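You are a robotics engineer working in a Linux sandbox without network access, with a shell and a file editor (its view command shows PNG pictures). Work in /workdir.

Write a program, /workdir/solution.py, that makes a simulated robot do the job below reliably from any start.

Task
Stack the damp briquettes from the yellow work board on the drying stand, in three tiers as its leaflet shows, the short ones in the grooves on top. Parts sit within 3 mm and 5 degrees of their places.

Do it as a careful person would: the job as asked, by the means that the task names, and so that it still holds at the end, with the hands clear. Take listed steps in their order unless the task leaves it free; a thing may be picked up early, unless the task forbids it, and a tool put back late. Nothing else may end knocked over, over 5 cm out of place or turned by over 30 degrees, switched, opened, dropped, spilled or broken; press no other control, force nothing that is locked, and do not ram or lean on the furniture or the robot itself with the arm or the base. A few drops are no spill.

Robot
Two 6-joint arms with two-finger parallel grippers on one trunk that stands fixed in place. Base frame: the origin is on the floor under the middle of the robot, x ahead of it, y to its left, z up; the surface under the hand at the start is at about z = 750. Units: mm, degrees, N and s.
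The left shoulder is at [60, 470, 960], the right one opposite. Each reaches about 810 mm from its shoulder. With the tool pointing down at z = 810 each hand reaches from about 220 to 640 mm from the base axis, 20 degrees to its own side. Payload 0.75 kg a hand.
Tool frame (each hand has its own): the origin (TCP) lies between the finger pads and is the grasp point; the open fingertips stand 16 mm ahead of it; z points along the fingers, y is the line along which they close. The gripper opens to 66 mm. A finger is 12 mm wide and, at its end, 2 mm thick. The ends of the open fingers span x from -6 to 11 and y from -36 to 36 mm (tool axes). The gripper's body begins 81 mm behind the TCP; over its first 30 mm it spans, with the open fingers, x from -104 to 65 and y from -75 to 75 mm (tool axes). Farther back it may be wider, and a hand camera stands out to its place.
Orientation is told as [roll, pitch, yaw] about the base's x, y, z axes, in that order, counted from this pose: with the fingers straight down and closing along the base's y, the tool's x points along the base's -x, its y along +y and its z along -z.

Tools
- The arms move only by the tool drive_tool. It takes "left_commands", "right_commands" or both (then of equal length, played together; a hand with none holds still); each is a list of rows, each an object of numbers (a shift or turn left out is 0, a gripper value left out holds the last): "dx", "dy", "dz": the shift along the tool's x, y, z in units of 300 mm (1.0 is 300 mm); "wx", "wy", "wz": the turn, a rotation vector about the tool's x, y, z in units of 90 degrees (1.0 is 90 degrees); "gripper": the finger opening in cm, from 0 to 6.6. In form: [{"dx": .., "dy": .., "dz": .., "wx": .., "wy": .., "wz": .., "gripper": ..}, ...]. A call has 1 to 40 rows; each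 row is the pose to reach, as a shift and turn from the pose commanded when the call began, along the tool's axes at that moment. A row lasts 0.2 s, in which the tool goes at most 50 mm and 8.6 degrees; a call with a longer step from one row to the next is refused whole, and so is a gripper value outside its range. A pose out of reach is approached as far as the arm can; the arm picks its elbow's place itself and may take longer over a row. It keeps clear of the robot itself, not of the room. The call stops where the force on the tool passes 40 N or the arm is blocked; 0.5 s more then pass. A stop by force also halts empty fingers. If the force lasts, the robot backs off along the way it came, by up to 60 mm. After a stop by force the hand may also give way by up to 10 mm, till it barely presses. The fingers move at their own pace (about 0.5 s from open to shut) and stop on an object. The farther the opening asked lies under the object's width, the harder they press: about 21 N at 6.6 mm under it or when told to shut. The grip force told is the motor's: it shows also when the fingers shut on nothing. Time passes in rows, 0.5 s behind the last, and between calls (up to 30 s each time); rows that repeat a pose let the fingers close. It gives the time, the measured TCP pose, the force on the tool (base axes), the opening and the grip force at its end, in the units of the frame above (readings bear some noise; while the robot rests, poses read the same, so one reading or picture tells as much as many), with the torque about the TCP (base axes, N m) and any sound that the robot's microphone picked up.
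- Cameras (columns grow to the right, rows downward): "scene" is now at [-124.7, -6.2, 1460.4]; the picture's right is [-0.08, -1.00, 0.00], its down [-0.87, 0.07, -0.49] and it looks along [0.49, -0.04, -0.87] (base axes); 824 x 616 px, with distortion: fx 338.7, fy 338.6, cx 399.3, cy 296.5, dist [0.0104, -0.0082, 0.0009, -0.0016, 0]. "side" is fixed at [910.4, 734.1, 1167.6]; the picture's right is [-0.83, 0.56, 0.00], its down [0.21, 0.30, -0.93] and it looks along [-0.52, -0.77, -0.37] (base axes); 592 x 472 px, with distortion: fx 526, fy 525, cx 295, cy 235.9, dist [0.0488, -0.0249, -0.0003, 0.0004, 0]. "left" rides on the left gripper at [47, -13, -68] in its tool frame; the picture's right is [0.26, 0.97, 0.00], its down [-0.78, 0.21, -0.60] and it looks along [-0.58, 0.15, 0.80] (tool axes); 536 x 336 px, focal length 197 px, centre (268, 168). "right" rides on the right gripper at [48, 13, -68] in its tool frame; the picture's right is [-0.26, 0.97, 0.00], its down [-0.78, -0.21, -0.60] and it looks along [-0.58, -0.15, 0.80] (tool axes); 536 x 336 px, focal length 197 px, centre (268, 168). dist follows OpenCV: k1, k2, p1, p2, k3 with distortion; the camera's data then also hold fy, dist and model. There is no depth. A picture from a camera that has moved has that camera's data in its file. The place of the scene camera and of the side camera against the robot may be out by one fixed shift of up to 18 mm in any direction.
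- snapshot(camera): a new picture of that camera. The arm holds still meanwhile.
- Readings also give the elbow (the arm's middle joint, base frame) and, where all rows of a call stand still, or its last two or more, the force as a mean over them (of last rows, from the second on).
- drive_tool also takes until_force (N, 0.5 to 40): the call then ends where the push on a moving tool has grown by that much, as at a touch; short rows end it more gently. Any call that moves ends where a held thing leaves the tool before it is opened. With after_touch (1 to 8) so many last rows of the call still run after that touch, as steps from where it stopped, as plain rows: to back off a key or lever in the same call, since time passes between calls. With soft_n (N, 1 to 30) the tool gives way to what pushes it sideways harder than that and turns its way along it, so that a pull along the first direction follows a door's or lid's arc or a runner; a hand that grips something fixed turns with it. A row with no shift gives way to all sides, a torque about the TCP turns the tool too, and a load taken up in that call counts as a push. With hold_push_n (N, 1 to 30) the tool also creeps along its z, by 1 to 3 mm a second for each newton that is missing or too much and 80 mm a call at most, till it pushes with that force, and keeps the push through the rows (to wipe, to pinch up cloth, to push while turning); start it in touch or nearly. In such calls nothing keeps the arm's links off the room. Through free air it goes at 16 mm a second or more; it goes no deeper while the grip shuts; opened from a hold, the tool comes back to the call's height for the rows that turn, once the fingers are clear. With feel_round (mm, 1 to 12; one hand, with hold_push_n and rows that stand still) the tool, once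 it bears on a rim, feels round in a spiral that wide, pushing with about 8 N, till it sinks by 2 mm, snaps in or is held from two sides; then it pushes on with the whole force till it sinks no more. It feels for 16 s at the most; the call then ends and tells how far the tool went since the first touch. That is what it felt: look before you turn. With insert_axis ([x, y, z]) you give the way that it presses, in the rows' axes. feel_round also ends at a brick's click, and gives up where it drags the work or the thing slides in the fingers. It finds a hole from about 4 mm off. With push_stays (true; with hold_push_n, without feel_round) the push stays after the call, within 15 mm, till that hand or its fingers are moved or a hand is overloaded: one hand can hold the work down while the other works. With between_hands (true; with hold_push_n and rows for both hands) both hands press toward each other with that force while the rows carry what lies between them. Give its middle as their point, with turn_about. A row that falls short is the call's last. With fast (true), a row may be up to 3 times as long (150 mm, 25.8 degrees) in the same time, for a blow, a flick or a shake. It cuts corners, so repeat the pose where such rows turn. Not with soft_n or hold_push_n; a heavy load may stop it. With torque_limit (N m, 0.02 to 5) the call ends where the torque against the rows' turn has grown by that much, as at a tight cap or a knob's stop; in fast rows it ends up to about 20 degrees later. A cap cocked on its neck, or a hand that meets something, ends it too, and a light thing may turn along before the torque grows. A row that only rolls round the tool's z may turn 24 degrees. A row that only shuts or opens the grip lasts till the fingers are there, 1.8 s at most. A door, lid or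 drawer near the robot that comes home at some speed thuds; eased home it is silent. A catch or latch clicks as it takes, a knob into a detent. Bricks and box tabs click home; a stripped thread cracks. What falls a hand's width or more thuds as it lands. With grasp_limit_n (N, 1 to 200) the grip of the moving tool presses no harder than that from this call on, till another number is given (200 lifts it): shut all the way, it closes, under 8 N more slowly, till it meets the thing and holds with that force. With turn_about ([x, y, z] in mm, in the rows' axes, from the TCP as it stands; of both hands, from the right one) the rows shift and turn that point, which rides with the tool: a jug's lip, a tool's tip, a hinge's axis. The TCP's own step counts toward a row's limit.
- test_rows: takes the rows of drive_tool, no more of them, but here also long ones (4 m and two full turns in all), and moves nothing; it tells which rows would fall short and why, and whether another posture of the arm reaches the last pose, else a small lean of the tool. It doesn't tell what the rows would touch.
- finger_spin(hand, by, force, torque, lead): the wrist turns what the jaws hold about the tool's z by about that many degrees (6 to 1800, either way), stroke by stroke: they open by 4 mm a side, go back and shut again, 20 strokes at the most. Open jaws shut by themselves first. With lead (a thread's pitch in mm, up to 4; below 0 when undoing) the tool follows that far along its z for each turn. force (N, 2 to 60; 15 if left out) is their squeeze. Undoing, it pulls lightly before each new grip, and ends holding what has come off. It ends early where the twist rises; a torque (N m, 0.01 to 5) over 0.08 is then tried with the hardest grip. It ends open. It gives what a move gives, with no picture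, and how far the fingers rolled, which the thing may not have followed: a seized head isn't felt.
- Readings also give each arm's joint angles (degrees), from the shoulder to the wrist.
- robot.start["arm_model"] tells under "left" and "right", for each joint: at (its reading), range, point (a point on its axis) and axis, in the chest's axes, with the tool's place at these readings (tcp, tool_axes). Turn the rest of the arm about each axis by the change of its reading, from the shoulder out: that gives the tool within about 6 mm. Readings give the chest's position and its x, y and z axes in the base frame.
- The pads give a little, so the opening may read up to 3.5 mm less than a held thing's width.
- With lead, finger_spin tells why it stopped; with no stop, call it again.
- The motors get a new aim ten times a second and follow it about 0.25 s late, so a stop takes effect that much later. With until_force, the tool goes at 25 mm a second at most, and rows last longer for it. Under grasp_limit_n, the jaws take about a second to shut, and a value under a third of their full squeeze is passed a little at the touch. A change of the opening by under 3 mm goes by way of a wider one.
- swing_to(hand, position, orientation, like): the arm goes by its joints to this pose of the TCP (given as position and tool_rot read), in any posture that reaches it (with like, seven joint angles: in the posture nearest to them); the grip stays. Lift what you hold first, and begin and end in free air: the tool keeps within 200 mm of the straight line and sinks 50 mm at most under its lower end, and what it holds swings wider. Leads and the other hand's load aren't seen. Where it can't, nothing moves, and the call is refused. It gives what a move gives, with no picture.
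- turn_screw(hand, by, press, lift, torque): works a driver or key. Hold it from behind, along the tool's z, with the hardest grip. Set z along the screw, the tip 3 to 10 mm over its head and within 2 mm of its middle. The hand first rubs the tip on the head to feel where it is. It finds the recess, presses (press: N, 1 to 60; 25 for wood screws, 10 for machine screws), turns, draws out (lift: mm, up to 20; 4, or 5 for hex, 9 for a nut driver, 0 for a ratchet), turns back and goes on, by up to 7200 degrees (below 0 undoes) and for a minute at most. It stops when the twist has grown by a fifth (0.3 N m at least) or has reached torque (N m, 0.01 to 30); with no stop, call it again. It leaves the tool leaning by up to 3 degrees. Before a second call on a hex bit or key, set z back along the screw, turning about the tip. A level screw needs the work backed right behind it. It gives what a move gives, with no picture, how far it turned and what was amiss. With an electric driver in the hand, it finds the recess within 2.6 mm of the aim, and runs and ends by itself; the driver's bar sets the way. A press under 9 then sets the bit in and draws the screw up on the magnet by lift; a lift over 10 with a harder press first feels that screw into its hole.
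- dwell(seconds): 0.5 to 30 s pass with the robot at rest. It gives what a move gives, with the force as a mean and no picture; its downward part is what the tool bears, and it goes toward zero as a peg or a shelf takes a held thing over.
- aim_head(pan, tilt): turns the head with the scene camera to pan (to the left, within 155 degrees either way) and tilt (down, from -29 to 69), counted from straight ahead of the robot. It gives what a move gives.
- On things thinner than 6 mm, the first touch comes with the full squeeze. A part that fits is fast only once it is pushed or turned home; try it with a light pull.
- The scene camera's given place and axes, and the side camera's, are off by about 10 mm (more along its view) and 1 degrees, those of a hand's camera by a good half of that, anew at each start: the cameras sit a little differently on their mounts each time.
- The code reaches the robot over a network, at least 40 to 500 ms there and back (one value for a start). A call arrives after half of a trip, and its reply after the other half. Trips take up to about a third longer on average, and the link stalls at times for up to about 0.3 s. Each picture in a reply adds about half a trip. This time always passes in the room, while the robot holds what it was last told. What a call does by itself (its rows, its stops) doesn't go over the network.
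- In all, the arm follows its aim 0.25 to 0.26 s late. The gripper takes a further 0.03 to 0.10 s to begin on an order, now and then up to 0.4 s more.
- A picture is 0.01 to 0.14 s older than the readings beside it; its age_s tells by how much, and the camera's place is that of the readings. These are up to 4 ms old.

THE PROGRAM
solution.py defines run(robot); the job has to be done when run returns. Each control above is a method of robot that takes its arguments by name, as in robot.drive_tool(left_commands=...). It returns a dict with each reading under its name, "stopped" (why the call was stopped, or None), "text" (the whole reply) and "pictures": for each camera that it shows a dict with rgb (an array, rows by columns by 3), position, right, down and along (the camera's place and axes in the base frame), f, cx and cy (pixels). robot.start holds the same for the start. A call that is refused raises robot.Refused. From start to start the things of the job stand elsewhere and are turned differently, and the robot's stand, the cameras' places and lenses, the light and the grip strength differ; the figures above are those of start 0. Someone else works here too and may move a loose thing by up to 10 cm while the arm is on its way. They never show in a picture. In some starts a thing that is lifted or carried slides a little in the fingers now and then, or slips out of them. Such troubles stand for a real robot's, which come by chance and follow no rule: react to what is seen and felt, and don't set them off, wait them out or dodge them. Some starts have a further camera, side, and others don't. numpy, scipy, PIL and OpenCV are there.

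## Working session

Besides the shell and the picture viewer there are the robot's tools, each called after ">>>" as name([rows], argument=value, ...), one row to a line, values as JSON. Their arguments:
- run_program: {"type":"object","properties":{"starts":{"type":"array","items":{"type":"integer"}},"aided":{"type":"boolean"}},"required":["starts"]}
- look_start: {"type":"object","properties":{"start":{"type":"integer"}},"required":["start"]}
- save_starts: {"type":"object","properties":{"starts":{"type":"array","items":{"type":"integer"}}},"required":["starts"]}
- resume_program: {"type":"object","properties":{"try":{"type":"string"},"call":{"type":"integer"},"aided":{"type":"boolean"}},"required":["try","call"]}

Start 0 reads:
clock: 0.0
left_position: [327.7, 130.9, 997.0]
left_tool_rot: [0.7, 0.5, -0.2]
left_wrist_force: [1.3, -1.1, -0.4]
left_wrist_torque: [0.02, -0.03, -0.01]
left_gripper_width: 66.1
left_finger_force: 0.1
left_joint angles: [51.7, 15.5, 0.0, 81.6, 0.0, 83.9, 51.4]
left_elbow: [144.9, 362.1, 1232.9]
right_position: [333.5, -114.5, 1043.8]
right_tool_rot: [-0.8, 0.6, 0.3]
right_wrist_force: [-0.2, 0.7, -0.4]
right_wrist_torque: [0.02, 0.02, -0.01]
right_gripper_width: 66.1
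right_finger_force: 0.0
right_joint angles: [52.4, 18.7, 0.0, 67.8, 0.0, 94.6, 52.1]
right_elbow: [153.1, -348.8, 1225.1]
chest position: [0.1, -0.1, 960.0]
chest axes: [[1.0, 0.0, 0.0], [0.0, 1.0, 0.0], [0.0, 0.0, 1.0]]
head pan, tilt: [-4.3, 60.4]
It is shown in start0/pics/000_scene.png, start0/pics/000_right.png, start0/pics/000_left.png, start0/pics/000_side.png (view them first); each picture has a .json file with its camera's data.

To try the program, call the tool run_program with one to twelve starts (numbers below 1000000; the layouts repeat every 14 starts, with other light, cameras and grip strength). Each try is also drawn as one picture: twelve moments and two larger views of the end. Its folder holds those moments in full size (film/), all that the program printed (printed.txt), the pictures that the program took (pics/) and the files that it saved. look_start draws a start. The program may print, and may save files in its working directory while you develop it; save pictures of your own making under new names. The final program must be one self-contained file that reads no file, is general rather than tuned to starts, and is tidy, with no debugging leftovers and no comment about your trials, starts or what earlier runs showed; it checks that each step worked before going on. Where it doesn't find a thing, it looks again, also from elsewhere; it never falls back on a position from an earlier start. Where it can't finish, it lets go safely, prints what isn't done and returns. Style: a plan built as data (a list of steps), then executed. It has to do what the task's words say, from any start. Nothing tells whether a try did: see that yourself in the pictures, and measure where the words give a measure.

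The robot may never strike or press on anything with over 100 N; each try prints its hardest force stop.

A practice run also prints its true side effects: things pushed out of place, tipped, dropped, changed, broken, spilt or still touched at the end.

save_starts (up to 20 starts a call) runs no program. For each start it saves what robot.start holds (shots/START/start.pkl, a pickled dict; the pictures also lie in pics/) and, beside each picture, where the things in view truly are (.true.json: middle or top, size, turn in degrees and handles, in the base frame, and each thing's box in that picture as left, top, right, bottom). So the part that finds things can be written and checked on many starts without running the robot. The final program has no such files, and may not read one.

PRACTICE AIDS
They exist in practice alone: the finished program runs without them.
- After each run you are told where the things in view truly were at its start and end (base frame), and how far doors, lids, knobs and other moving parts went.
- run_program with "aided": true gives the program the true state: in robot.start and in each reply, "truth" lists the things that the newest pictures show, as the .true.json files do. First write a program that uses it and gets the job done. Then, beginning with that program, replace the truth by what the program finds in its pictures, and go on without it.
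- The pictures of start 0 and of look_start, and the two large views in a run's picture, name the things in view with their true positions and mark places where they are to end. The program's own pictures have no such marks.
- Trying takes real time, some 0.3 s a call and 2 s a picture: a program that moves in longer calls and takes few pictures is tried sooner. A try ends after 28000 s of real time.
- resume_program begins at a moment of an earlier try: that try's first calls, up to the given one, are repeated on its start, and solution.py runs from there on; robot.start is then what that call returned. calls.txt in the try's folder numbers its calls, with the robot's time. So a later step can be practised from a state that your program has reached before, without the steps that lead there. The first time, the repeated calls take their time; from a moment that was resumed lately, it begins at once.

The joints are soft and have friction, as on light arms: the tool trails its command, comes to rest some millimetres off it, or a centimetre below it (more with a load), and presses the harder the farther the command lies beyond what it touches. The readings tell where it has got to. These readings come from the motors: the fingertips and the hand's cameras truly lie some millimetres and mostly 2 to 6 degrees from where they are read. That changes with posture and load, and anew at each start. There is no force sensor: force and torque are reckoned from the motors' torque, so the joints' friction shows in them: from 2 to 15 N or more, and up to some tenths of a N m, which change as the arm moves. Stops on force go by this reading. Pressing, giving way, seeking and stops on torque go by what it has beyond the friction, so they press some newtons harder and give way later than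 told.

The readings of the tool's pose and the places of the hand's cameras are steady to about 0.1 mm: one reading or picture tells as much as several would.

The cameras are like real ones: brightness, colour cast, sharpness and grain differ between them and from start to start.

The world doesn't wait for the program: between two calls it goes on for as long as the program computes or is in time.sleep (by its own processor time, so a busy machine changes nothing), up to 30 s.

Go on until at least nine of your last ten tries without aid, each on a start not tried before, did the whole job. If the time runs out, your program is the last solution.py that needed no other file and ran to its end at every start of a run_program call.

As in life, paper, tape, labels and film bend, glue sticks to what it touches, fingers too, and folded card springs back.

```bash
cd /workdir; ls -laR . | head -50; cat start0/pics/*.json
```

```text
.:
total 16
drwxr-xr-x  4 agent agent 4096 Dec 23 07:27 .
drwxr-xr-x 22 root  root  4096 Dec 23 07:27 ..
drwxr-xr-x  2 agent agent 4096 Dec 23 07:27 pics
drwxr-xr-x  3 agent agent 4096 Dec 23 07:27 start0

./pics:
total 8
drwxr-xr-x 2 agent agent 4096 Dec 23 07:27 .
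drwxr-xr-x 4 agent agent 4096 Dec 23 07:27 ..

./start0:
total 12
drwxr-xr-x 3 agent agent 4096 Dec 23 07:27 .
drwxr-xr-x 4 agent agent 4096 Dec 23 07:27 ..
drwxr-xr-x 2 agent agent 4096 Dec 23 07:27 pics

./start0/pics:
total 1680
drwxr-xr-x 2 agent agent   4096 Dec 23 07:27 .
drwxr-xr-x 3 agent agent   4096 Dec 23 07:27 ..
-rw-r--r-- 1 agent agent    194 Jan  1  1970 000_left.json
-rw-r--r-- 1 agent agent 266966 Jan  1  1970 000_left.png
-rw-r--r-- 1 agent agent    197 Jan  1  1970 000_right.json
-rw-r--r-- 1 agent agent 304454 Jan  1  1970 000_right.png
-rw-r--r-- 1 agent agent    275 Jan  1  1970 000_scene.json
-rw-r--r-- 1 agent agent 642265 Jan  1  1970 000_scene.png
-rw-r--r-- 1 agent agent    275 Jan  1  1970 000_side.json
-rw-r--r-- 1 agent agent 471100 Jan  1  1970 000_side.png
{"position": [280.9, 118.2, 1065.4], "right": [-0.2535, 0.9673, 0.0137], "down": [0.7823, 0.1966, 0.591], "along": [0.569, 0.1605, -0.8066], "f": 197.0, "cx": 268.0, "cy": 168.0, "age_s": 0.048}{"position": [287.1, -101.2, 1112.5], "right": [0.2503, 0.968, -0.0167], "down": [0.7835, -0.1924, 0.5908], "along": [0.5687, -0.161, -0.8066], "f": 197.0, "cx": 268.0, "cy": 168.0, "age_s": 0.039}{"position": [-124.7, -6.2, 1460.4], "right": [-0.0751, -0.9972, 0.0], "down": [-0.867, 0.0653, -0.4941], "along": [0.4927, -0.0371, -0.8694], "f": 338.7, "cx": 399.3, "cy": 296.5, "fy": 338.6, "dist": [0.0104, -0.0082, 0.0009, -0.0016, 0], "model": "radial", "age_s": 0.052}{"position": [910.4, 734.1, 1167.6], "right": [-0.8257, 0.5641, 0.0], "down": [0.2078, 0.3042, -0.9297], "along": [-0.5244, -0.7677, -0.3684], "f": 526.0, "cx": 295.0, "cy": 235.9, "fy": 525.0, "dist": [0.0488, -0.0249, -0.0003, 0.0004, 0], "model": "radial", "age_s": 0.053}
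```

View /workdir/start0/pics/000_scene.png

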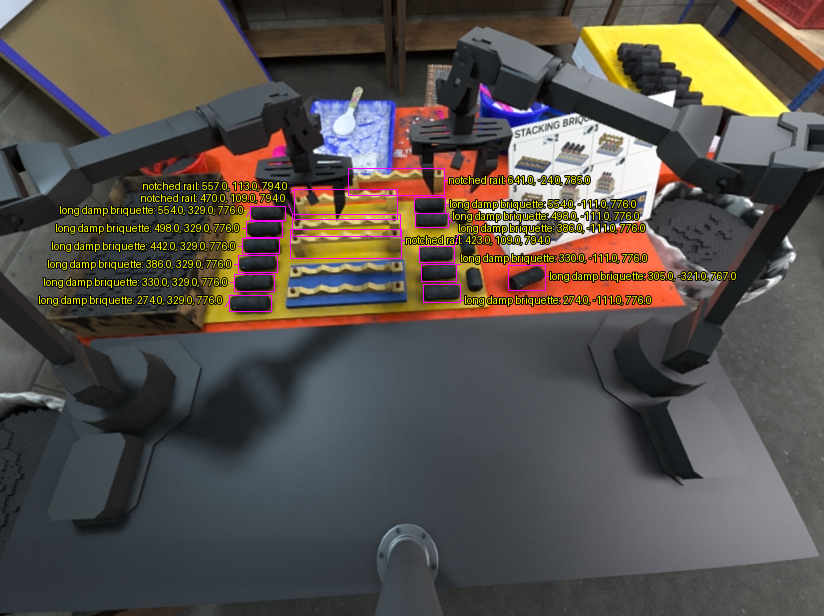

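View /workdir/start0/pics/000_right.png

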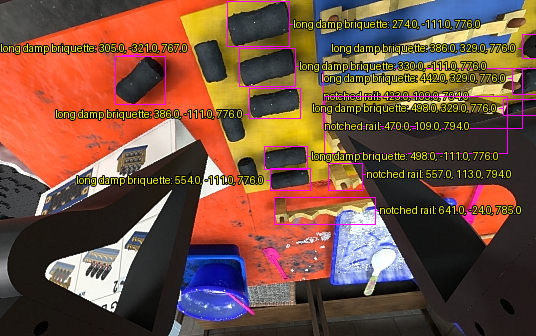

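View /workdir/start0/pics/000_left.png

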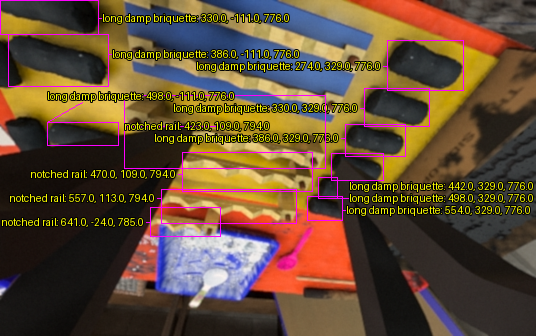

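View /workdir/start0/pics/000_side.png

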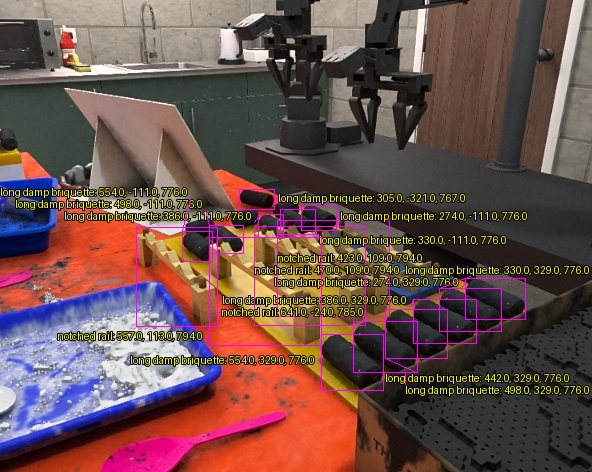

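>>> save_starts(starts=[0,1,2,3,4,5,6,7,8,9,10,11,12,13])

```text
shots/0: start.pkl, pics/000_scene.true.json, pics/000_right.true.json, pics/000_left.true.json, pics/000_side.true.json
shots/1: start.pkl, pics/000_scene.true.json, pics/000_right.true.json, pics/000_left.true.json, pics/000_side.true.json
shots/2: start.pkl, pics/000_scene.true.json, pics/000_right.true.json, pics/000_left.true.json, pics/000_side.true.json
shots/3: start.pkl, pics/000_scene.true.json, pics/000_right.true.json, pics/000_left.true.json, pics/000_side.true.json
shots/4: start.pkl, pics/000_scene.true.json, pics/000_right.true.json, pics/000_left.true.json, pics/000_side.true.json
shots/5: start.pkl, pics/000_scene.true.json, pics/000_right.true.json, pics/000_left.true.json, pics/000_side.true.json
shots/6: start.pkl, pics/000_scene.true.json, pics/000_right.true.json, pics/000_left.true.json, pics/000_side.true.json
shots/7: start.pkl, pics/000_scene.true.json, pics/000_right.true.json, pics/000_left.true.json, pics/000_side.true.json
shots/8: start.pkl, pics/000_scene.true.json, pics/000_right.true.json, pics/000_left.true.json, pics/000_side.true.json
shots/9: start.pkl, pics/000_scene.true.json, pics/000_right.true.json, pics/000_left.true.json, pics/000_side.true.json
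shots/10: start.pkl, pics/000_scene.true.json, pics/000_right.true.json, pics/000_left.true.json, pics/000_side.true.json
shots/11: start.pkl, pics/000_scene.true.json, pics/000_right.true.json, pics/000_left.true.json, pics/000_side.true.json
shots/12: start.pkl, pics/000_scene.true.json, pics/000_right.true.json, pics/000_left.true.json, pics/000_side.true.json
shots/13: start.pkl, pics/000_scene.true.json, pics/000_right.true.json, pics/000_left.true.json, pics/000_side.true.json
```

```bash
cd /workdir; ls -R shots | head -40; nproc; free -g; python3 -c "import cv2, numpy, scipy; print(cv2.__version__, numpy.__version__, scipy.__version__)"; python3 --version; pip list 2>/dev/null
```

```text
shots:
0
1
10
11
12
13
2
3
4
5
6
7
8
9

shots/0:
pics
start.pkl

shots/0/pics:
000_left.json
000_left.png
000_left.true.json
000_right.json
000_right.png
000_right.true.json
000_scene.json
000_scene.png
000_scene.true.json
000_side.json
000_side.png
000_side.true.json

shots/1:
pics
start.pkl

shots/1/pics:
000_left.json
2
               total        used        free      shared  buff/cache   available
Mem:               3           0           3           0           0           3
Swap:              0           0           0
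4.12.0 2.3.5 1.16.1
Python 3.13.15
```

```bash
cd /workdir; ls; cat shots/0/pics/000_scene.true.json; echo; python3 -c "
import pickle
d=pickle.load(open('shots/0/start.pkl','rb'))
for k,v in d.items():
    if k!='pictures': print(k,':',v)
for k,v in d['pictures'].items():
    print(k,{a:(b if a!='rgb' else b.shape) for a,b in v.items()})
"
```

```text
pics
shots
start0
{"time_s": 0.0, "things": [{"name": "long damp briquette", "centre": [274.0, 329.0, 776.0], "size": [85.0, 35.0, 35.0], "yaw": -92.0, "tilt": 0, "foot_top_z": [759.0, 794.0], "box": [229, 295, 271, 311]}, {"name": "long damp briquette", "centre": [330.0, 329.0, 776.0], "size": [85.0, 35.0, 35.0], "yaw": 90.0, "tilt": 0, "foot_top_z": [759.0, 794.0], "box": [234, 274, 274, 291]}, {"name": "long damp briquette", "centre": [386.0, 329.0, 776.0], "size": [85.0, 35.0, 35.0], "yaw": -88.0, "tilt": 0, "foot_top_z": [759.0, 794.0], "box": [238, 255, 277, 272]}, {"name": "long damp briquette", "centre": [442.0, 329.0, 776.0], "size": [85.0, 35.0, 35.0], "yaw": -91.0, "tilt": 0, "foot_top_z": [759.0, 794.0], "box": [242, 238, 279, 253]}, {"name": "notched rail", "centre": [423.0, 109.0, 794.0], "size": [268.0, 26.0, 71.0], "yaw": -90.0, "tilt": 0, "foot_top_z": [759.0, 830.0], "box": [290, 229, 401, 258]}, {"name": "notched rail", "centre": [470.0, 109.0, 794.0], "size": [268.0, 26.0, 71.0], "yaw": -90.0, "tilt": 0, "foot_top_z": [759.0, 830.0], "box": [292, 214, 400, 236]}, {"name": "long damp briquette", "centre": [498.0, 329.0, 776.0], "size": [85.0, 35.0, 35.0], "yaw": 91.0, "tilt": 0, "foot_top_z": [759.0, 794.0], "box": [246, 221, 282, 237]}, {"name": "long damp briquette", "centre": [554.0, 329.0, 776.0], "size": [85.0, 35.0, 35.0], "yaw": -92.0, "tilt": 0, "foot_top_z": [759.0, 794.0], "box": [250, 206, 285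, 220]}, {"name": "long damp briquette", "centre": [274.0, -111.0, 776.0], "size": [85.0, 35.0, 35.0], "yaw": -90.0, "tilt": 0, "foot_top_z": [759.0, 794.0], "box": [423, 284, 460, 302]}, {"name": "long damp briquette", "centre": [330.0, -111.0, 776.0], "size": [85.0, 35.0, 35.0], "yaw": 92.0, "tilt": 0, "foot_top_z": [759.0, 794.0], "box": [421, 264, 456, 281]}, {"name": "notched rail", "centre": [557.0, 113.0, 794.0], "size": [268.0, 26.0, 71.0], "yaw": -88.0, "tilt": 0, "foot_top_z": [759.0, 830.0], "box": [294, 189, 397, 219]}, {"name": "notched rail", "centre": [641.0, -24.0, 785.0], "size": [268.0, 26.0, 71.0], "yaw": -91.0, "tilt": 0, "foot_top_z": [750.0, 821.0], "box": [348, 168, 444, 195]}, {"name": "long damp briquette", "centre": [386.0, -111.0, 776.0], "size": [85.0, 35.0, 35.0], "yaw": -91.0, "tilt": 0, "foot_top_z": [759.0, 794.0], "box": [419, 246, 454, 262]}, {"name": "long damp briquette", "centre": [305.0, -321.0, 767.0], "size": [85.0, 35.0, 35.0], "yaw": -68.0, "tilt": 0, "foot_top_z": [750.0, 785.0], "box": [508, 265, 545, 290]}, {"name": "long damp briquette", "centre": [498.0, -111.0, 776.0], "size": [85.0, 35.0, 35.0], "yaw": 88.0, "tilt": 0, "foot_top_z": [759.0, 794.0], "box": [415, 213, 448, 227]}, {"name": "long damp briquette", "centre": [554.0, -111.0, 776.0], "size": [85.0, 35.0, 35.0], "yaw": -90.0, "tilt": 0, "foot_top_z": [759.0, 794.0], "box": [414, 197, 445, 213]}]}
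stopped : None
text : clock: 0.0
left_position: [327.7, 130.9, 997.0]
left_tool_rot: [0.7, 0.5, -0.2]
left_wrist_force: [1.3, -1.1, -0.4]
left_wrist_torque: [0.02, -0.03, -0.01]
left_gripper_width: 66.1
left_finger_force: 0.1
left_joint angles: [51.7, 15.5, 0.0, 81.6, 0.0, 83.9, 51.4]
left_elbow: [144.9, 362.1, 1232.9]
right_position: [333.5, -114.5, 1043.8]
right_tool_rot: [-0.8, 0.6, 0.3]
right_wrist_force: [-0.2, 0.7, -0.4]
right_wrist_torque: [0.02, 0.02, -0.01]
right_gripper_width: 66.1
right_finger_force: 0.0
right_joint angles: [52.4, 18.7, 0.0, 67.8, 0.0, 94.6, 52.1]
right_elbow: [153.1, -348.8, 1225.1]
chest position: [0.1, -0.1, 960.0]
chest axes: [[1.0, 0.0, 0.0], [0.0, 1.0, 0.0], [0.0, 0.0, 1.0]]
head pan, tilt: [-4.3, 60.4]
clock : 0.0
left_position : [327.7, 130.9, 997.0]
left_tool_rot : [0.7, 0.5, -0.2]
left_wrist_force : [1.3, -1.1, -0.4]
left_wrist_torque : [0.02, -0.03, -0.01]
left_gripper_width : 66.1
left_finger_force : 0.1
left_joint angles : [51.7, 15.5, 0.0, 81.6, 0.0, 83.9, 51.4]
left_elbow : [144.9, 362.1, 1232.9]
right_position : [333.5, -114.5, 1043.8]
right_tool_rot : [-0.8, 0.6, 0.3]
right_wrist_force : [-0.2, 0.7, -0.4]
right_wrist_torque : [0.02, 0.02, -0.01]
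right_gripper_width : 66.1
right_finger_force : 0.0
right_joint angles : [52.4, 18.7, 0.0, 67.8, 0.0, 94.6, 52.1]
right_elbow : [153.1, -348.8, 1225.1]
chest position : [0.1, -0.1, 960.0]
chest axes : [[1.0, 0.0, 0.0], [0.0, 1.0, 0.0], [0.0, 0.0, 1.0]]
head pan, tilt : [-4.3, 60.4]
arm_model : {'left': {'at': [51.7, 15.45, 0.01, 81.57, 0.02, 83.86, 51.43], 'range': [[-175.0, 175.0], [-104.0, 70.0], [0.0, 0.0], [2.0, 178.0], [-175.0, 175.0], [-105.0, 126.0], [-175.0, 175.0]], 'point': [[60.0, 470.0, -48.0], [60.0, 470.0, 0.0], [60.0, 470.0, 0.0], [145.1, 362.2, 273.3], [268.1, 206.4, 248.8], [329.6, 128.5, 236.6], [328.6, 129.8, 131.9]], 'axis': [[0.0, 0.0, -1.0], [0.7848, 0.6198, 0.0], [0.0, 0.0, 0.0], [0.7848, 0.6198, 0.0], [-0.6151, 0.7789, 0.1223], [0.7848, 0.6198, -0.0004], [0.0099, -0.0119, 0.9999]], 'slides': [False, False, False, False, False, False, False], 'tcp': [327.7, 130.9, 36.9], 'tool_axes': [[-1.0, 0.0039, 0.0092], [0.004, 0.9999, 0.0118], [-0.0091, 0.0119, -0.9999]]}, 'right': {'at': [52.43, 18.7, 0.0, 67.76, 0.0, 94.56, 52.12], 'range': [[-175.0, 175.0], [-104.0, 70.0], [0.0, 0.0], [2.0, 178.0], [-175.0, 175.0], [-105.0, 126.0], [-175.0, 175.0]], 'point': [[60.0, -470.0, -48.0], [60.0, -470.0, 0.0], [60.0, -470.0, 0.0], [153.0, -349.1, 265.1], [274.8, -190.8, 277.4], [335.6, -111.7, 283.6], [334.5, -113.2, 178.9]], 'axis': [[0.0, 0.0, 1.0], [-0.7926, 0.6097, 0.0], [0.0, 0.0, 0.0], [-0.7926, 0.6097, 0.0], [0.6086, 0.7911, 0.0617], [-0.7926, 0.6097, 0.0], [-0.0109, -0.0141, -0.9998]], 'slides': [False, False, False, False, False, False, False], 'tcp': [333.5, -114.5, 83.9], 'tool_axes': [[-0.9999, -0.0045, 0.0101], [-0.0046, 0.9999, -0.0141], [-0.0101, -0.0141, -0.9999]]}}
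scene {'position': array([-124.7,   -6.2, 1460.4]), 'right': array([-0.0751, -0.9972,  0.    ]), 'down': array([-0.867 ,  0.0653, -0.4941]), 'along': array([ 0.4927, -0.0371, -0.8694]), 'f': 338.7, 'cx': 399.3, 'cy': 296.5, 'fy': 338.6, 'dist': array([ 0.0104, -0.0082,  0.0009, -0.0016,  0.    ]), 'model': 'radial', 'age_s': 0.052, 'rgb': (616, 824, 3)}
right {'position': array([ 287.1, -101.2, 1112.5]), 'right': array([ 0.2503,  0.968 , -0.0167]), 'down': array([ 0.7835, -0.1924,  0.5908]), 'along': array([ 0.5687, -0.161 , -0.8066]), 'f': 197.0, 'cx': 268.0, 'cy': 168.0, 'age_s': 0.039, 'rgb': (336, 536, 3)}
left {'position': array([ 280.9,  118.2, 1065.4]), 'right': array([-0.2535,  0.9673,  0.0137]), 'down': array([0.7823, 0.1966, 0.591 ]), 'along': array([ 0.569 ,  0.1605, -0.8066]), 'f': 197.0, 'cx': 268.0, 'cy': 168.0, 'age_s': 0.048, 'rgb': (336, 536, 3)}
side {'position': array([ 910.4,  734.1, 1167.6]), 'right': array([-0.8257,  0.5641,  0.    ]), 'down': array([ 0.2078,  0.3042, -0.9297]), 'along': array([-0.5244, -0.7677, -0.3684]), 'f': 526.0, 'cx': 295.0, 'cy': 235.9, 'fy': 525.0, 'dist': array([ 0.0488, -0.0249, -0.0003,  0.0004,  0.    ]), 'model': 'radial', 'age_s': 0.053, 'rgb': (472, 592, 3)}
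```

View /workdir/shots/0/pics/000_scene.png

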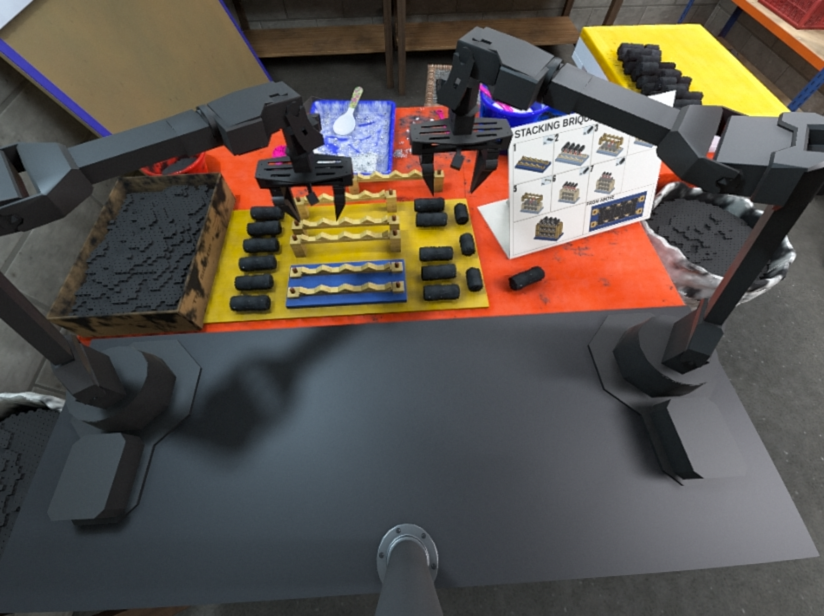

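```bash
cd /workdir; mkdir -p tmp; cat > tmp/mont.py <<'E'
from PIL import Image
import sys
def mont(files,out,cols,crop=None,scale=1):
    ims=[Image.open(f).convert('RGB') for f in files]
    if crop: ims=[i.crop(crop) for i in ims]
    if scale!=1: ims=[i.resize((int(i.width*scale),int(i.height*scale)),Image.LANCZOS) for i in ims]
    w=max(i.width for i in ims);h=max(i.height for i in ims)
    rows=(len(ims)+cols-1)//cols
    M=Image.new('RGB',(w*cols,h*rows))
    for k,i in enumerate(ims): M.paste(i,((k%cols)*w,(k//cols)*h))
    M.save(out)
E
cd tmp; python3 -c "
from mont import *
mont([f'../shots/{i}/pics/000_scene.png' for i in range(0,6)],'m1.png',2,crop=(0,40,824,400),scale=1.2)
mont([f'../shots/{i}/pics/000_scene.png' for i in range(6,14)],'m2.png',2,crop=(0,40,824,400),scale=1.2)
mont(['../shots/0/pics/000_scene.png'],'m3.png',1,crop=(490,80,690,270),scale=6)
"; cd ..; python3 -c "
import json
for i in range(14):
    T={}
    for c in ['scene','left','right','side']:
        try: d=json.load(open(f'shots/{i}/pics/000_{c}.true.json'))
        except: continue
        for t in d['things']: T[(t['name'],tuple(t['centre']))]=t
    print(i)
    for k in sorted(T): print('  ',k,T[k]['size'],T[k]['yaw'],T[k]['foot_top_z'])
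" | head -120
```

```text
0
   ('long damp briquette', (274.0, -111.0, 776.0)) [85.0, 35.0, 35.0] -90.0 [759.0, 794.0]
   ('long damp briquette', (274.0, 329.0, 776.0)) [85.0, 35.0, 35.0] -92.0 [759.0, 794.0]
   ('long damp briquette', (305.0, -321.0, 767.0)) [85.0, 35.0, 35.0] -68.0 [750.0, 785.0]
   ('long damp briquette', (330.0, -111.0, 776.0)) [85.0, 35.0, 35.0] 92.0 [759.0, 794.0]
   ('long damp briquette', (330.0, 329.0, 776.0)) [85.0, 35.0, 35.0] 90.0 [759.0, 794.0]
   ('long damp briquette', (386.0, -111.0, 776.0)) [85.0, 35.0, 35.0] -91.0 [759.0, 794.0]
   ('long damp briquette', (386.0, 329.0, 776.0)) [85.0, 35.0, 35.0] -88.0 [759.0, 794.0]
   ('long damp briquette', (442.0, 329.0, 776.0)) [85.0, 35.0, 35.0] -91.0 [759.0, 794.0]
   ('long damp briquette', (498.0, -111.0, 776.0)) [85.0, 35.0, 35.0] 88.0 [759.0, 794.0]
   ('long damp briquette', (498.0, 329.0, 776.0)) [85.0, 35.0, 35.0] 91.0 [759.0, 794.0]
   ('long damp briquette', (554.0, -111.0, 776.0)) [85.0, 35.0, 35.0] -90.0 [759.0, 794.0]
   ('long damp briquette', (554.0, 329.0, 776.0)) [85.0, 35.0, 35.0] -92.0 [759.0, 794.0]
   ('notched rail', (423.0, 109.0, 794.0)) [268.0, 26.0, 71.0] -90.0 [759.0, 830.0]
   ('notched rail', (470.0, 109.0, 794.0)) [268.0, 26.0, 71.0] -90.0 [759.0, 830.0]
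   ('notched rail', (557.0, 113.0, 794.0)) [268.0, 26.0, 71.0] -88.0 [759.0, 830.0]
   ('notched rail', (641.0, -24.0, 785.0)) [268.0, 26.0, 71.0] -91.0 [750.0, 821.0]
1
   ('long damp briquette', (324.0, -111.0, 776.0)) [85.0, 35.0, 35.0] -90.0 [759.0, 794.0]
   ('long damp briquette', (324.0, 329.0, 776.0)) [85.0, 35.0, 35.0] -92.0 [759.0, 794.0]
   ('long damp briquette', (380.0, -111.0, 776.0)) [85.0, 35.0, 35.0] 92.0 [759.0, 794.0]
   ('long damp briquette', (380.0, 329.0, 776.0)) [85.0, 35.0, 35.0] 90.0 [759.0, 794.0]
   ('long damp briquette', (436.0, -111.0, 776.0)) [85.0, 35.0, 35.0] -91.0 [759.0, 794.0]
   ('long damp briquette', (436.0, 329.0, 776.0)) [85.0, 35.0, 35.0] -88.0 [759.0, 794.0]
   ('long damp briquette', (492.0, -111.0, 776.0)) [85.0, 35.0, 35.0] -89.0 [759.0, 794.0]
   ('long damp briquette', (492.0, 329.0, 776.0)) [85.0, 35.0, 35.0] -91.0 [759.0, 794.0]
   ('long damp briquette', (548.0, 329.0, 776.0)) [85.0, 35.0, 35.0] 91.0 [759.0, 794.0]
   ('long damp briquette', (604.0, -111.0, 776.0)) [85.0, 35.0, 35.0] -90.0 [759.0, 794.0]
   ('long damp briquette', (604.0, 329.0, 776.0)) [85.0, 35.0, 35.0] -92.0 [759.0, 794.0]
   ('long damp briquette', (712.0, -149.0, 767.0)) [85.0, 35.0, 35.0] 172.0 [750.0, 785.0]
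   ('notched rail', (473.0, 109.0, 794.0)) [268.0, 26.0, 71.0] -90.0 [759.0, 830.0]
   ('notched rail', (520.0, 109.0, 794.0)) [268.0, 26.0, 71.0] -90.0 [759.0, 830.0]
   ('notched rail', (567.0, 109.0, 794.0)) [268.0, 26.0, 71.0] -90.0 [759.0, 830.0]
   ('notched rail', (614.0, 109.0, 794.0)) [268.0, 26.0, 71.0] -90.0 [759.0, 830.0]
2
   ('long damp briquette', (274.0, -161.0, 776.0)) [85.0, 35.0, 35.0] -90.0 [759.0, 794.0]
   ('long damp briquette', (274.0, 279.0, 776.0)) [85.0, 35.0, 35.0] -92.0 [759.0, 794.0]
   ('long damp briquette', (330.0, -161.0, 776.0)) [85.0, 35.0, 35.0] 92.0 [759.0, 794.0]
   ('long damp briquette', (330.0, 279.0, 776.0)) [85.0, 35.0, 35.0] 90.0 [759.0, 794.0]
   ('long damp briquette', (386.0, -161.0, 776.0)) [85.0, 35.0, 35.0] -91.0 [759.0, 794.0]
   ('long damp briquette', (386.0, 279.0, 776.0)) [85.0, 35.0, 35.0] -88.0 [759.0, 794.0]
   ('long damp briquette', (442.0, -161.0, 776.0)) [85.0, 35.0, 35.0] -89.0 [759.0, 794.0]
   ('long damp briquette', (442.0, 279.0, 776.0)) [85.0, 35.0, 35.0] -91.0 [759.0, 794.0]
   ('long damp briquette', (486.0, 346.0, 776.0)) [85.0, 35.0, 35.0] 86.0 [759.0, 794.0]
   ('long damp briquette', (522.0, -128.0, 776.0)) [85.0, 35.0, 35.0] 56.0 [759.0, 794.0]
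   ('long damp briquette', (554.0, 279.0, 776.0)) [85.0, 35.0, 35.0] -92.0 [759.0, 794.0]
   ('long damp briquette', (652.0, -209.0, 767.0)) [85.0, 35.0, 35.0] 5.0 [750.0, 785.0]
   ('notched rail', (423.0, 59.0, 794.0)) [268.0, 26.0, 71.0] -90.0 [759.0, 830.0]
   ('notched rail', (470.0, 59.0, 794.0)) [268.0, 26.0, 71.0] -90.0 [759.0, 830.0]
   ('notched rail', (517.0, 59.0, 794.0)) [268.0, 26.0, 71.0] -90.0 [759.0, 830.0]
   ('notched rail', (564.0, 59.0, 794.0)) [268.0, 26.0, 71.0] -90.0 [759.0, 830.0]
3
   ('long damp briquette', (252.0, 430.0, 776.0)) [85.0, 35.0, 35.0] -81.0 [759.0, 794.0]
   ('long damp briquette', (274.0, -61.0, 776.0)) [85.0, 35.0, 35.0] -90.0 [759.0, 794.0]
   ('long damp briquette', (330.0, -61.0, 776.0)) [85.0, 35.0, 35.0] 92.0 [759.0, 794.0]
   ('long damp briquette', (330.0, 379.0, 776.0)) [85.0, 35.0, 35.0] 90.0 [759.0, 794.0]
   ('long damp briquette', (386.0, -61.0, 776.0)) [85.0, 35.0, 35.0] -91.0 [759.0, 794.0]
   ('long damp briquette', (386.0, 379.0, 776.0)) [85.0, 35.0, 35.0] -88.0 [759.0, 794.0]
   ('long damp briquette', (424.0, 438.0, 776.0)) [85.0, 35.0, 35.0] -89.0 [759.0, 794.0]
   ('long damp briquette', (442.0, -61.0, 776.0)) [85.0, 35.0, 35.0] -89.0 [759.0, 794.0]
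   ('long damp briquette', (498.0, -61.0, 776.0)) [85.0, 35.0, 35.0] 88.0 [759.0, 794.0]
   ('long damp briquette', (498.0, 379.0, 776.0)) [85.0, 35.0, 35.0] 91.0 [759.0, 794.0]
   ('long damp briquette', (554.0, 379.0, 776.0)) [85.0, 35.0, 35.0] -92.0 [759.0, 794.0]
   ('long damp briquette', (665.0, -75.0, 767.0)) [85.0, 35.0, 35.0] -31.0 [750.0, 785.0]
   ('notched rail', (423.0, 159.0, 794.0)) [268.0, 26.0, 71.0] -90.0 [759.0, 830.0]
   ('notched rail', (470.0, 159.0, 794.0)) [268.0, 26.0, 71.0] -90.0 [759.0, 830.0]
   ('notched rail', (517.0, 159.0, 794.0)) [268.0, 26.0, 71.0] -90.0 [759.0, 830.0]
   ('notched rail', (580.0, 175.0, 794.0)) [268.0, 26.0, 71.0] 93.0 [759.0, 830.0]
4
   ('long damp briquette', (346.0, 293.0, 776.0)) [85.0, 35.0, 35.0] 79.0 [759.0, 794.0]
   ('long damp briquette', (374.0, -161.0, 776.0)) [85.0, 35.0, 35.0] -90.0 [759.0, 794.0]
   ('long damp briquette', (430.0, -161.0, 776.0)) [85.0, 35.0, 35.0] 92.0 [759.0, 794.0]
   ('long damp briquette', (430.0, 279.0, 776.0)) [85.0, 35.0, 35.0] 90.0 [759.0, 794.0]
   ('long damp briquette', (486.0, -161.0, 776.0)) [85.0, 35.0, 35.0] -91.0 [759.0, 794.0]
   ('long damp briquette', (486.0, 279.0, 776.0)) [85.0, 35.0, 35.0] -88.0 [759.0, 794.0]
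   ('long damp briquette', (542.0, 279.0, 776.0)) [85.0, 35.0, 35.0] -91.0 [759.0, 794.0]
   ('long damp briquette', (558.0, -148.0, 776.0)) [85.0, 35.0, 35.0] -152.0 [759.0, 794.0]
   ('long damp briquette', (598.0, 279.0, 776.0)) [85.0, 35.0, 35.0] 91.0 [759.0, 794.0]
   ('long damp briquette', (654.0, -161.0, 776.0)) [85.0, 35.0, 35.0] -90.0 [759.0, 794.0]
   ('long damp briquette', (654.0, 279.0, 776.0)) [85.0, 35.0, 35.0] -92.0 [759.0, 794.0]
   ('long damp briquette', (739.0, -181.0, 767.0)) [85.0, 35.0, 35.0] -60.0 [750.0, 785.0]
   ('notched rail', (523.0, 59.0, 794.0)) [268.0, 26.0, 71.0] -90.0 [759.0, 830.0]
   ('notched rail', (570.0, 59.0, 794.0)) [268.0, 26.0, 71.0] -90.0 [759.0, 830.0]
   ('notched rail', (617.0, 59.0, 794.0)) [268.0, 26.0, 71.0] -90.0 [759.0, 830.0]
   ('notched rail', (664.0, 59.0, 794.0)) [268.0, 26.0, 71.0] -90.0 [759.0, 830.0]
5
   ('long damp briquette', (264.0, -147.0, 776.0)) [85.0, 35.0, 35.0] -20.0 [759.0, 794.0]
   ('long damp briquette', (274.0, 279.0, 776.0)) [85.0, 35.0, 35.0] -92.0 [759.0, 794.0]
   ('long damp briquette', (279.0, -236.0, 776.0)) [85.0, 35.0, 35.0] 3.0 [759.0, 794.0]
   ('long damp briquette', (330.0, 279.0, 776.0)) [85.0, 35.0, 35.0] 90.0 [759.0, 794.0]
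   ('long damp briquette', (386.0, -161.0, 776.0)) [85.0, 35.0, 35.0] -91.0 [759.0, 794.0]
   ('long damp briquette', (386.0, 279.0, 776.0)) [85.0, 35.0, 35.0] -88.0 [759.0, 794.0]
   ('long damp briquette', (442.0, -161.0, 776.0)) [85.0, 35.0, 35.0] -89.0 [759.0, 794.0]
   ('long damp briquette', (442.0, 279.0, 776.0)) [85.0, 35.0, 35.0] -91.0 [759.0, 794.0]
   ('long damp briquette', (498.0, 279.0, 776.0)) [85.0, 35.0, 35.0] 91.0 [759.0, 794.0]
   ('long damp briquette', (521.0, -158.0, 776.0)) [85.0, 35.0, 35.0] 148.0 [759.0, 794.0]
   ('long damp briquette', (554.0, 279.0, 776.0)) [85.0, 35.0, 35.0] -92.0 [759.0, 794.0]
   ('long damp briquette', (680.0, -165.0, 767.0)) [85.0, 35.0, 35.0] -127.0 [750.0, 785.0]
   ('notched rail', (423.0, 59.0, 794.0)) [268.0, 26.0, 71.0] -90.0 [759.0, 830.0]
   ('notched rail', (470.0, 59.0, 794.0)) [268.0, 26.0, 71.0] -90.0 [759.0, 830.0]
   ('notched rail', (517.0, 59.0, 794.0)) [268.0, 26.0, 71.0] -90.0 [759.0, 830.0]
   ('notched rail', (564.0, 59.0, 794.0)) [268.0, 26.0, 71.0] -90.0 [759.0, 830.0]
6
   ('long damp briquette', (253.0, -218.0, 776.0)) [85.0, 35.0, 35.0] -76.0 [759.0, 794.0]
   ('long damp briquette', (274.0, 279.0, 776.0)) [85.0, 35.0, 35.0] -92.0 [759.0, 794.0]
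   ('long damp briquette', (330.0, -161.0, 776.0)) [85.0, 35.0, 35.0] 92.0 [759.0, 794.0]
   ('long damp briquette', (330.0, 279.0, 776.0)) [85.0, 35.0, 35.0] 90.0 [759.0, 794.0]
   ('long damp briquette', (386.0, -161.0, 776.0)) [85.0, 35.0, 35.0] -91.0 [759.0, 794.0]
   ('long damp briquette', (386.0, 279.0, 776.0)) [85.0, 35.0, 35.0] -88.0 [759.0, 794.0]
   ('long damp briquette', (442.0, -161.0, 776.0)) [85.0, 35.0, 35.0] -89.0 [759.0, 794.0]
   ('long damp briquette', (442.0, 279.0, 776.0)) [85.0, 35.0, 35.0] -91.0 [759.0, 794.0]
   ('long damp briquette', (498.0, -161.0, 776.0)) [85.0, 35.0, 35.0] 88.0 [759.0, 794.0]
   ('long damp briquette', (498.0, 279.0, 776.0)) [85.0, 35.0, 35.0] 91.0 [759.0, 794.0]
   ('long damp briquette', (546.0, 339.0, 776.0)) [85.0, 35.0, 35.0] 112.0 [759.0, 794.0]
   ('long damp briquette', (554.0, -161.0, 776.0)) [85.0, 35.0, 35.0] -90.0 [759.0, 794.0]
   ('notched rail', (423.0, 59.0, 794.0)) [268.0, 26.0, 71.0] -90.0 [759.0, 830.0]
   ('notched rail', (470.0, 59.0, 794.0)) [268.0, 26.0, 71.0] -90.0 [759.0, 830.0]
   ('notched rail', (532.0, 47.0, 794.0)) [268.0, 26.0, 71.0] 84.0 [759.0, 830.0]
   ('notched rail', (627.0, -89.0, 785.0)) [268.0, 26.0, 71.0] 90.0 [750.0, 821.0]
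7Exception ignored on flushing sys.stdout:
BrokenPipeError: [Errno 32] Broken pipe
```

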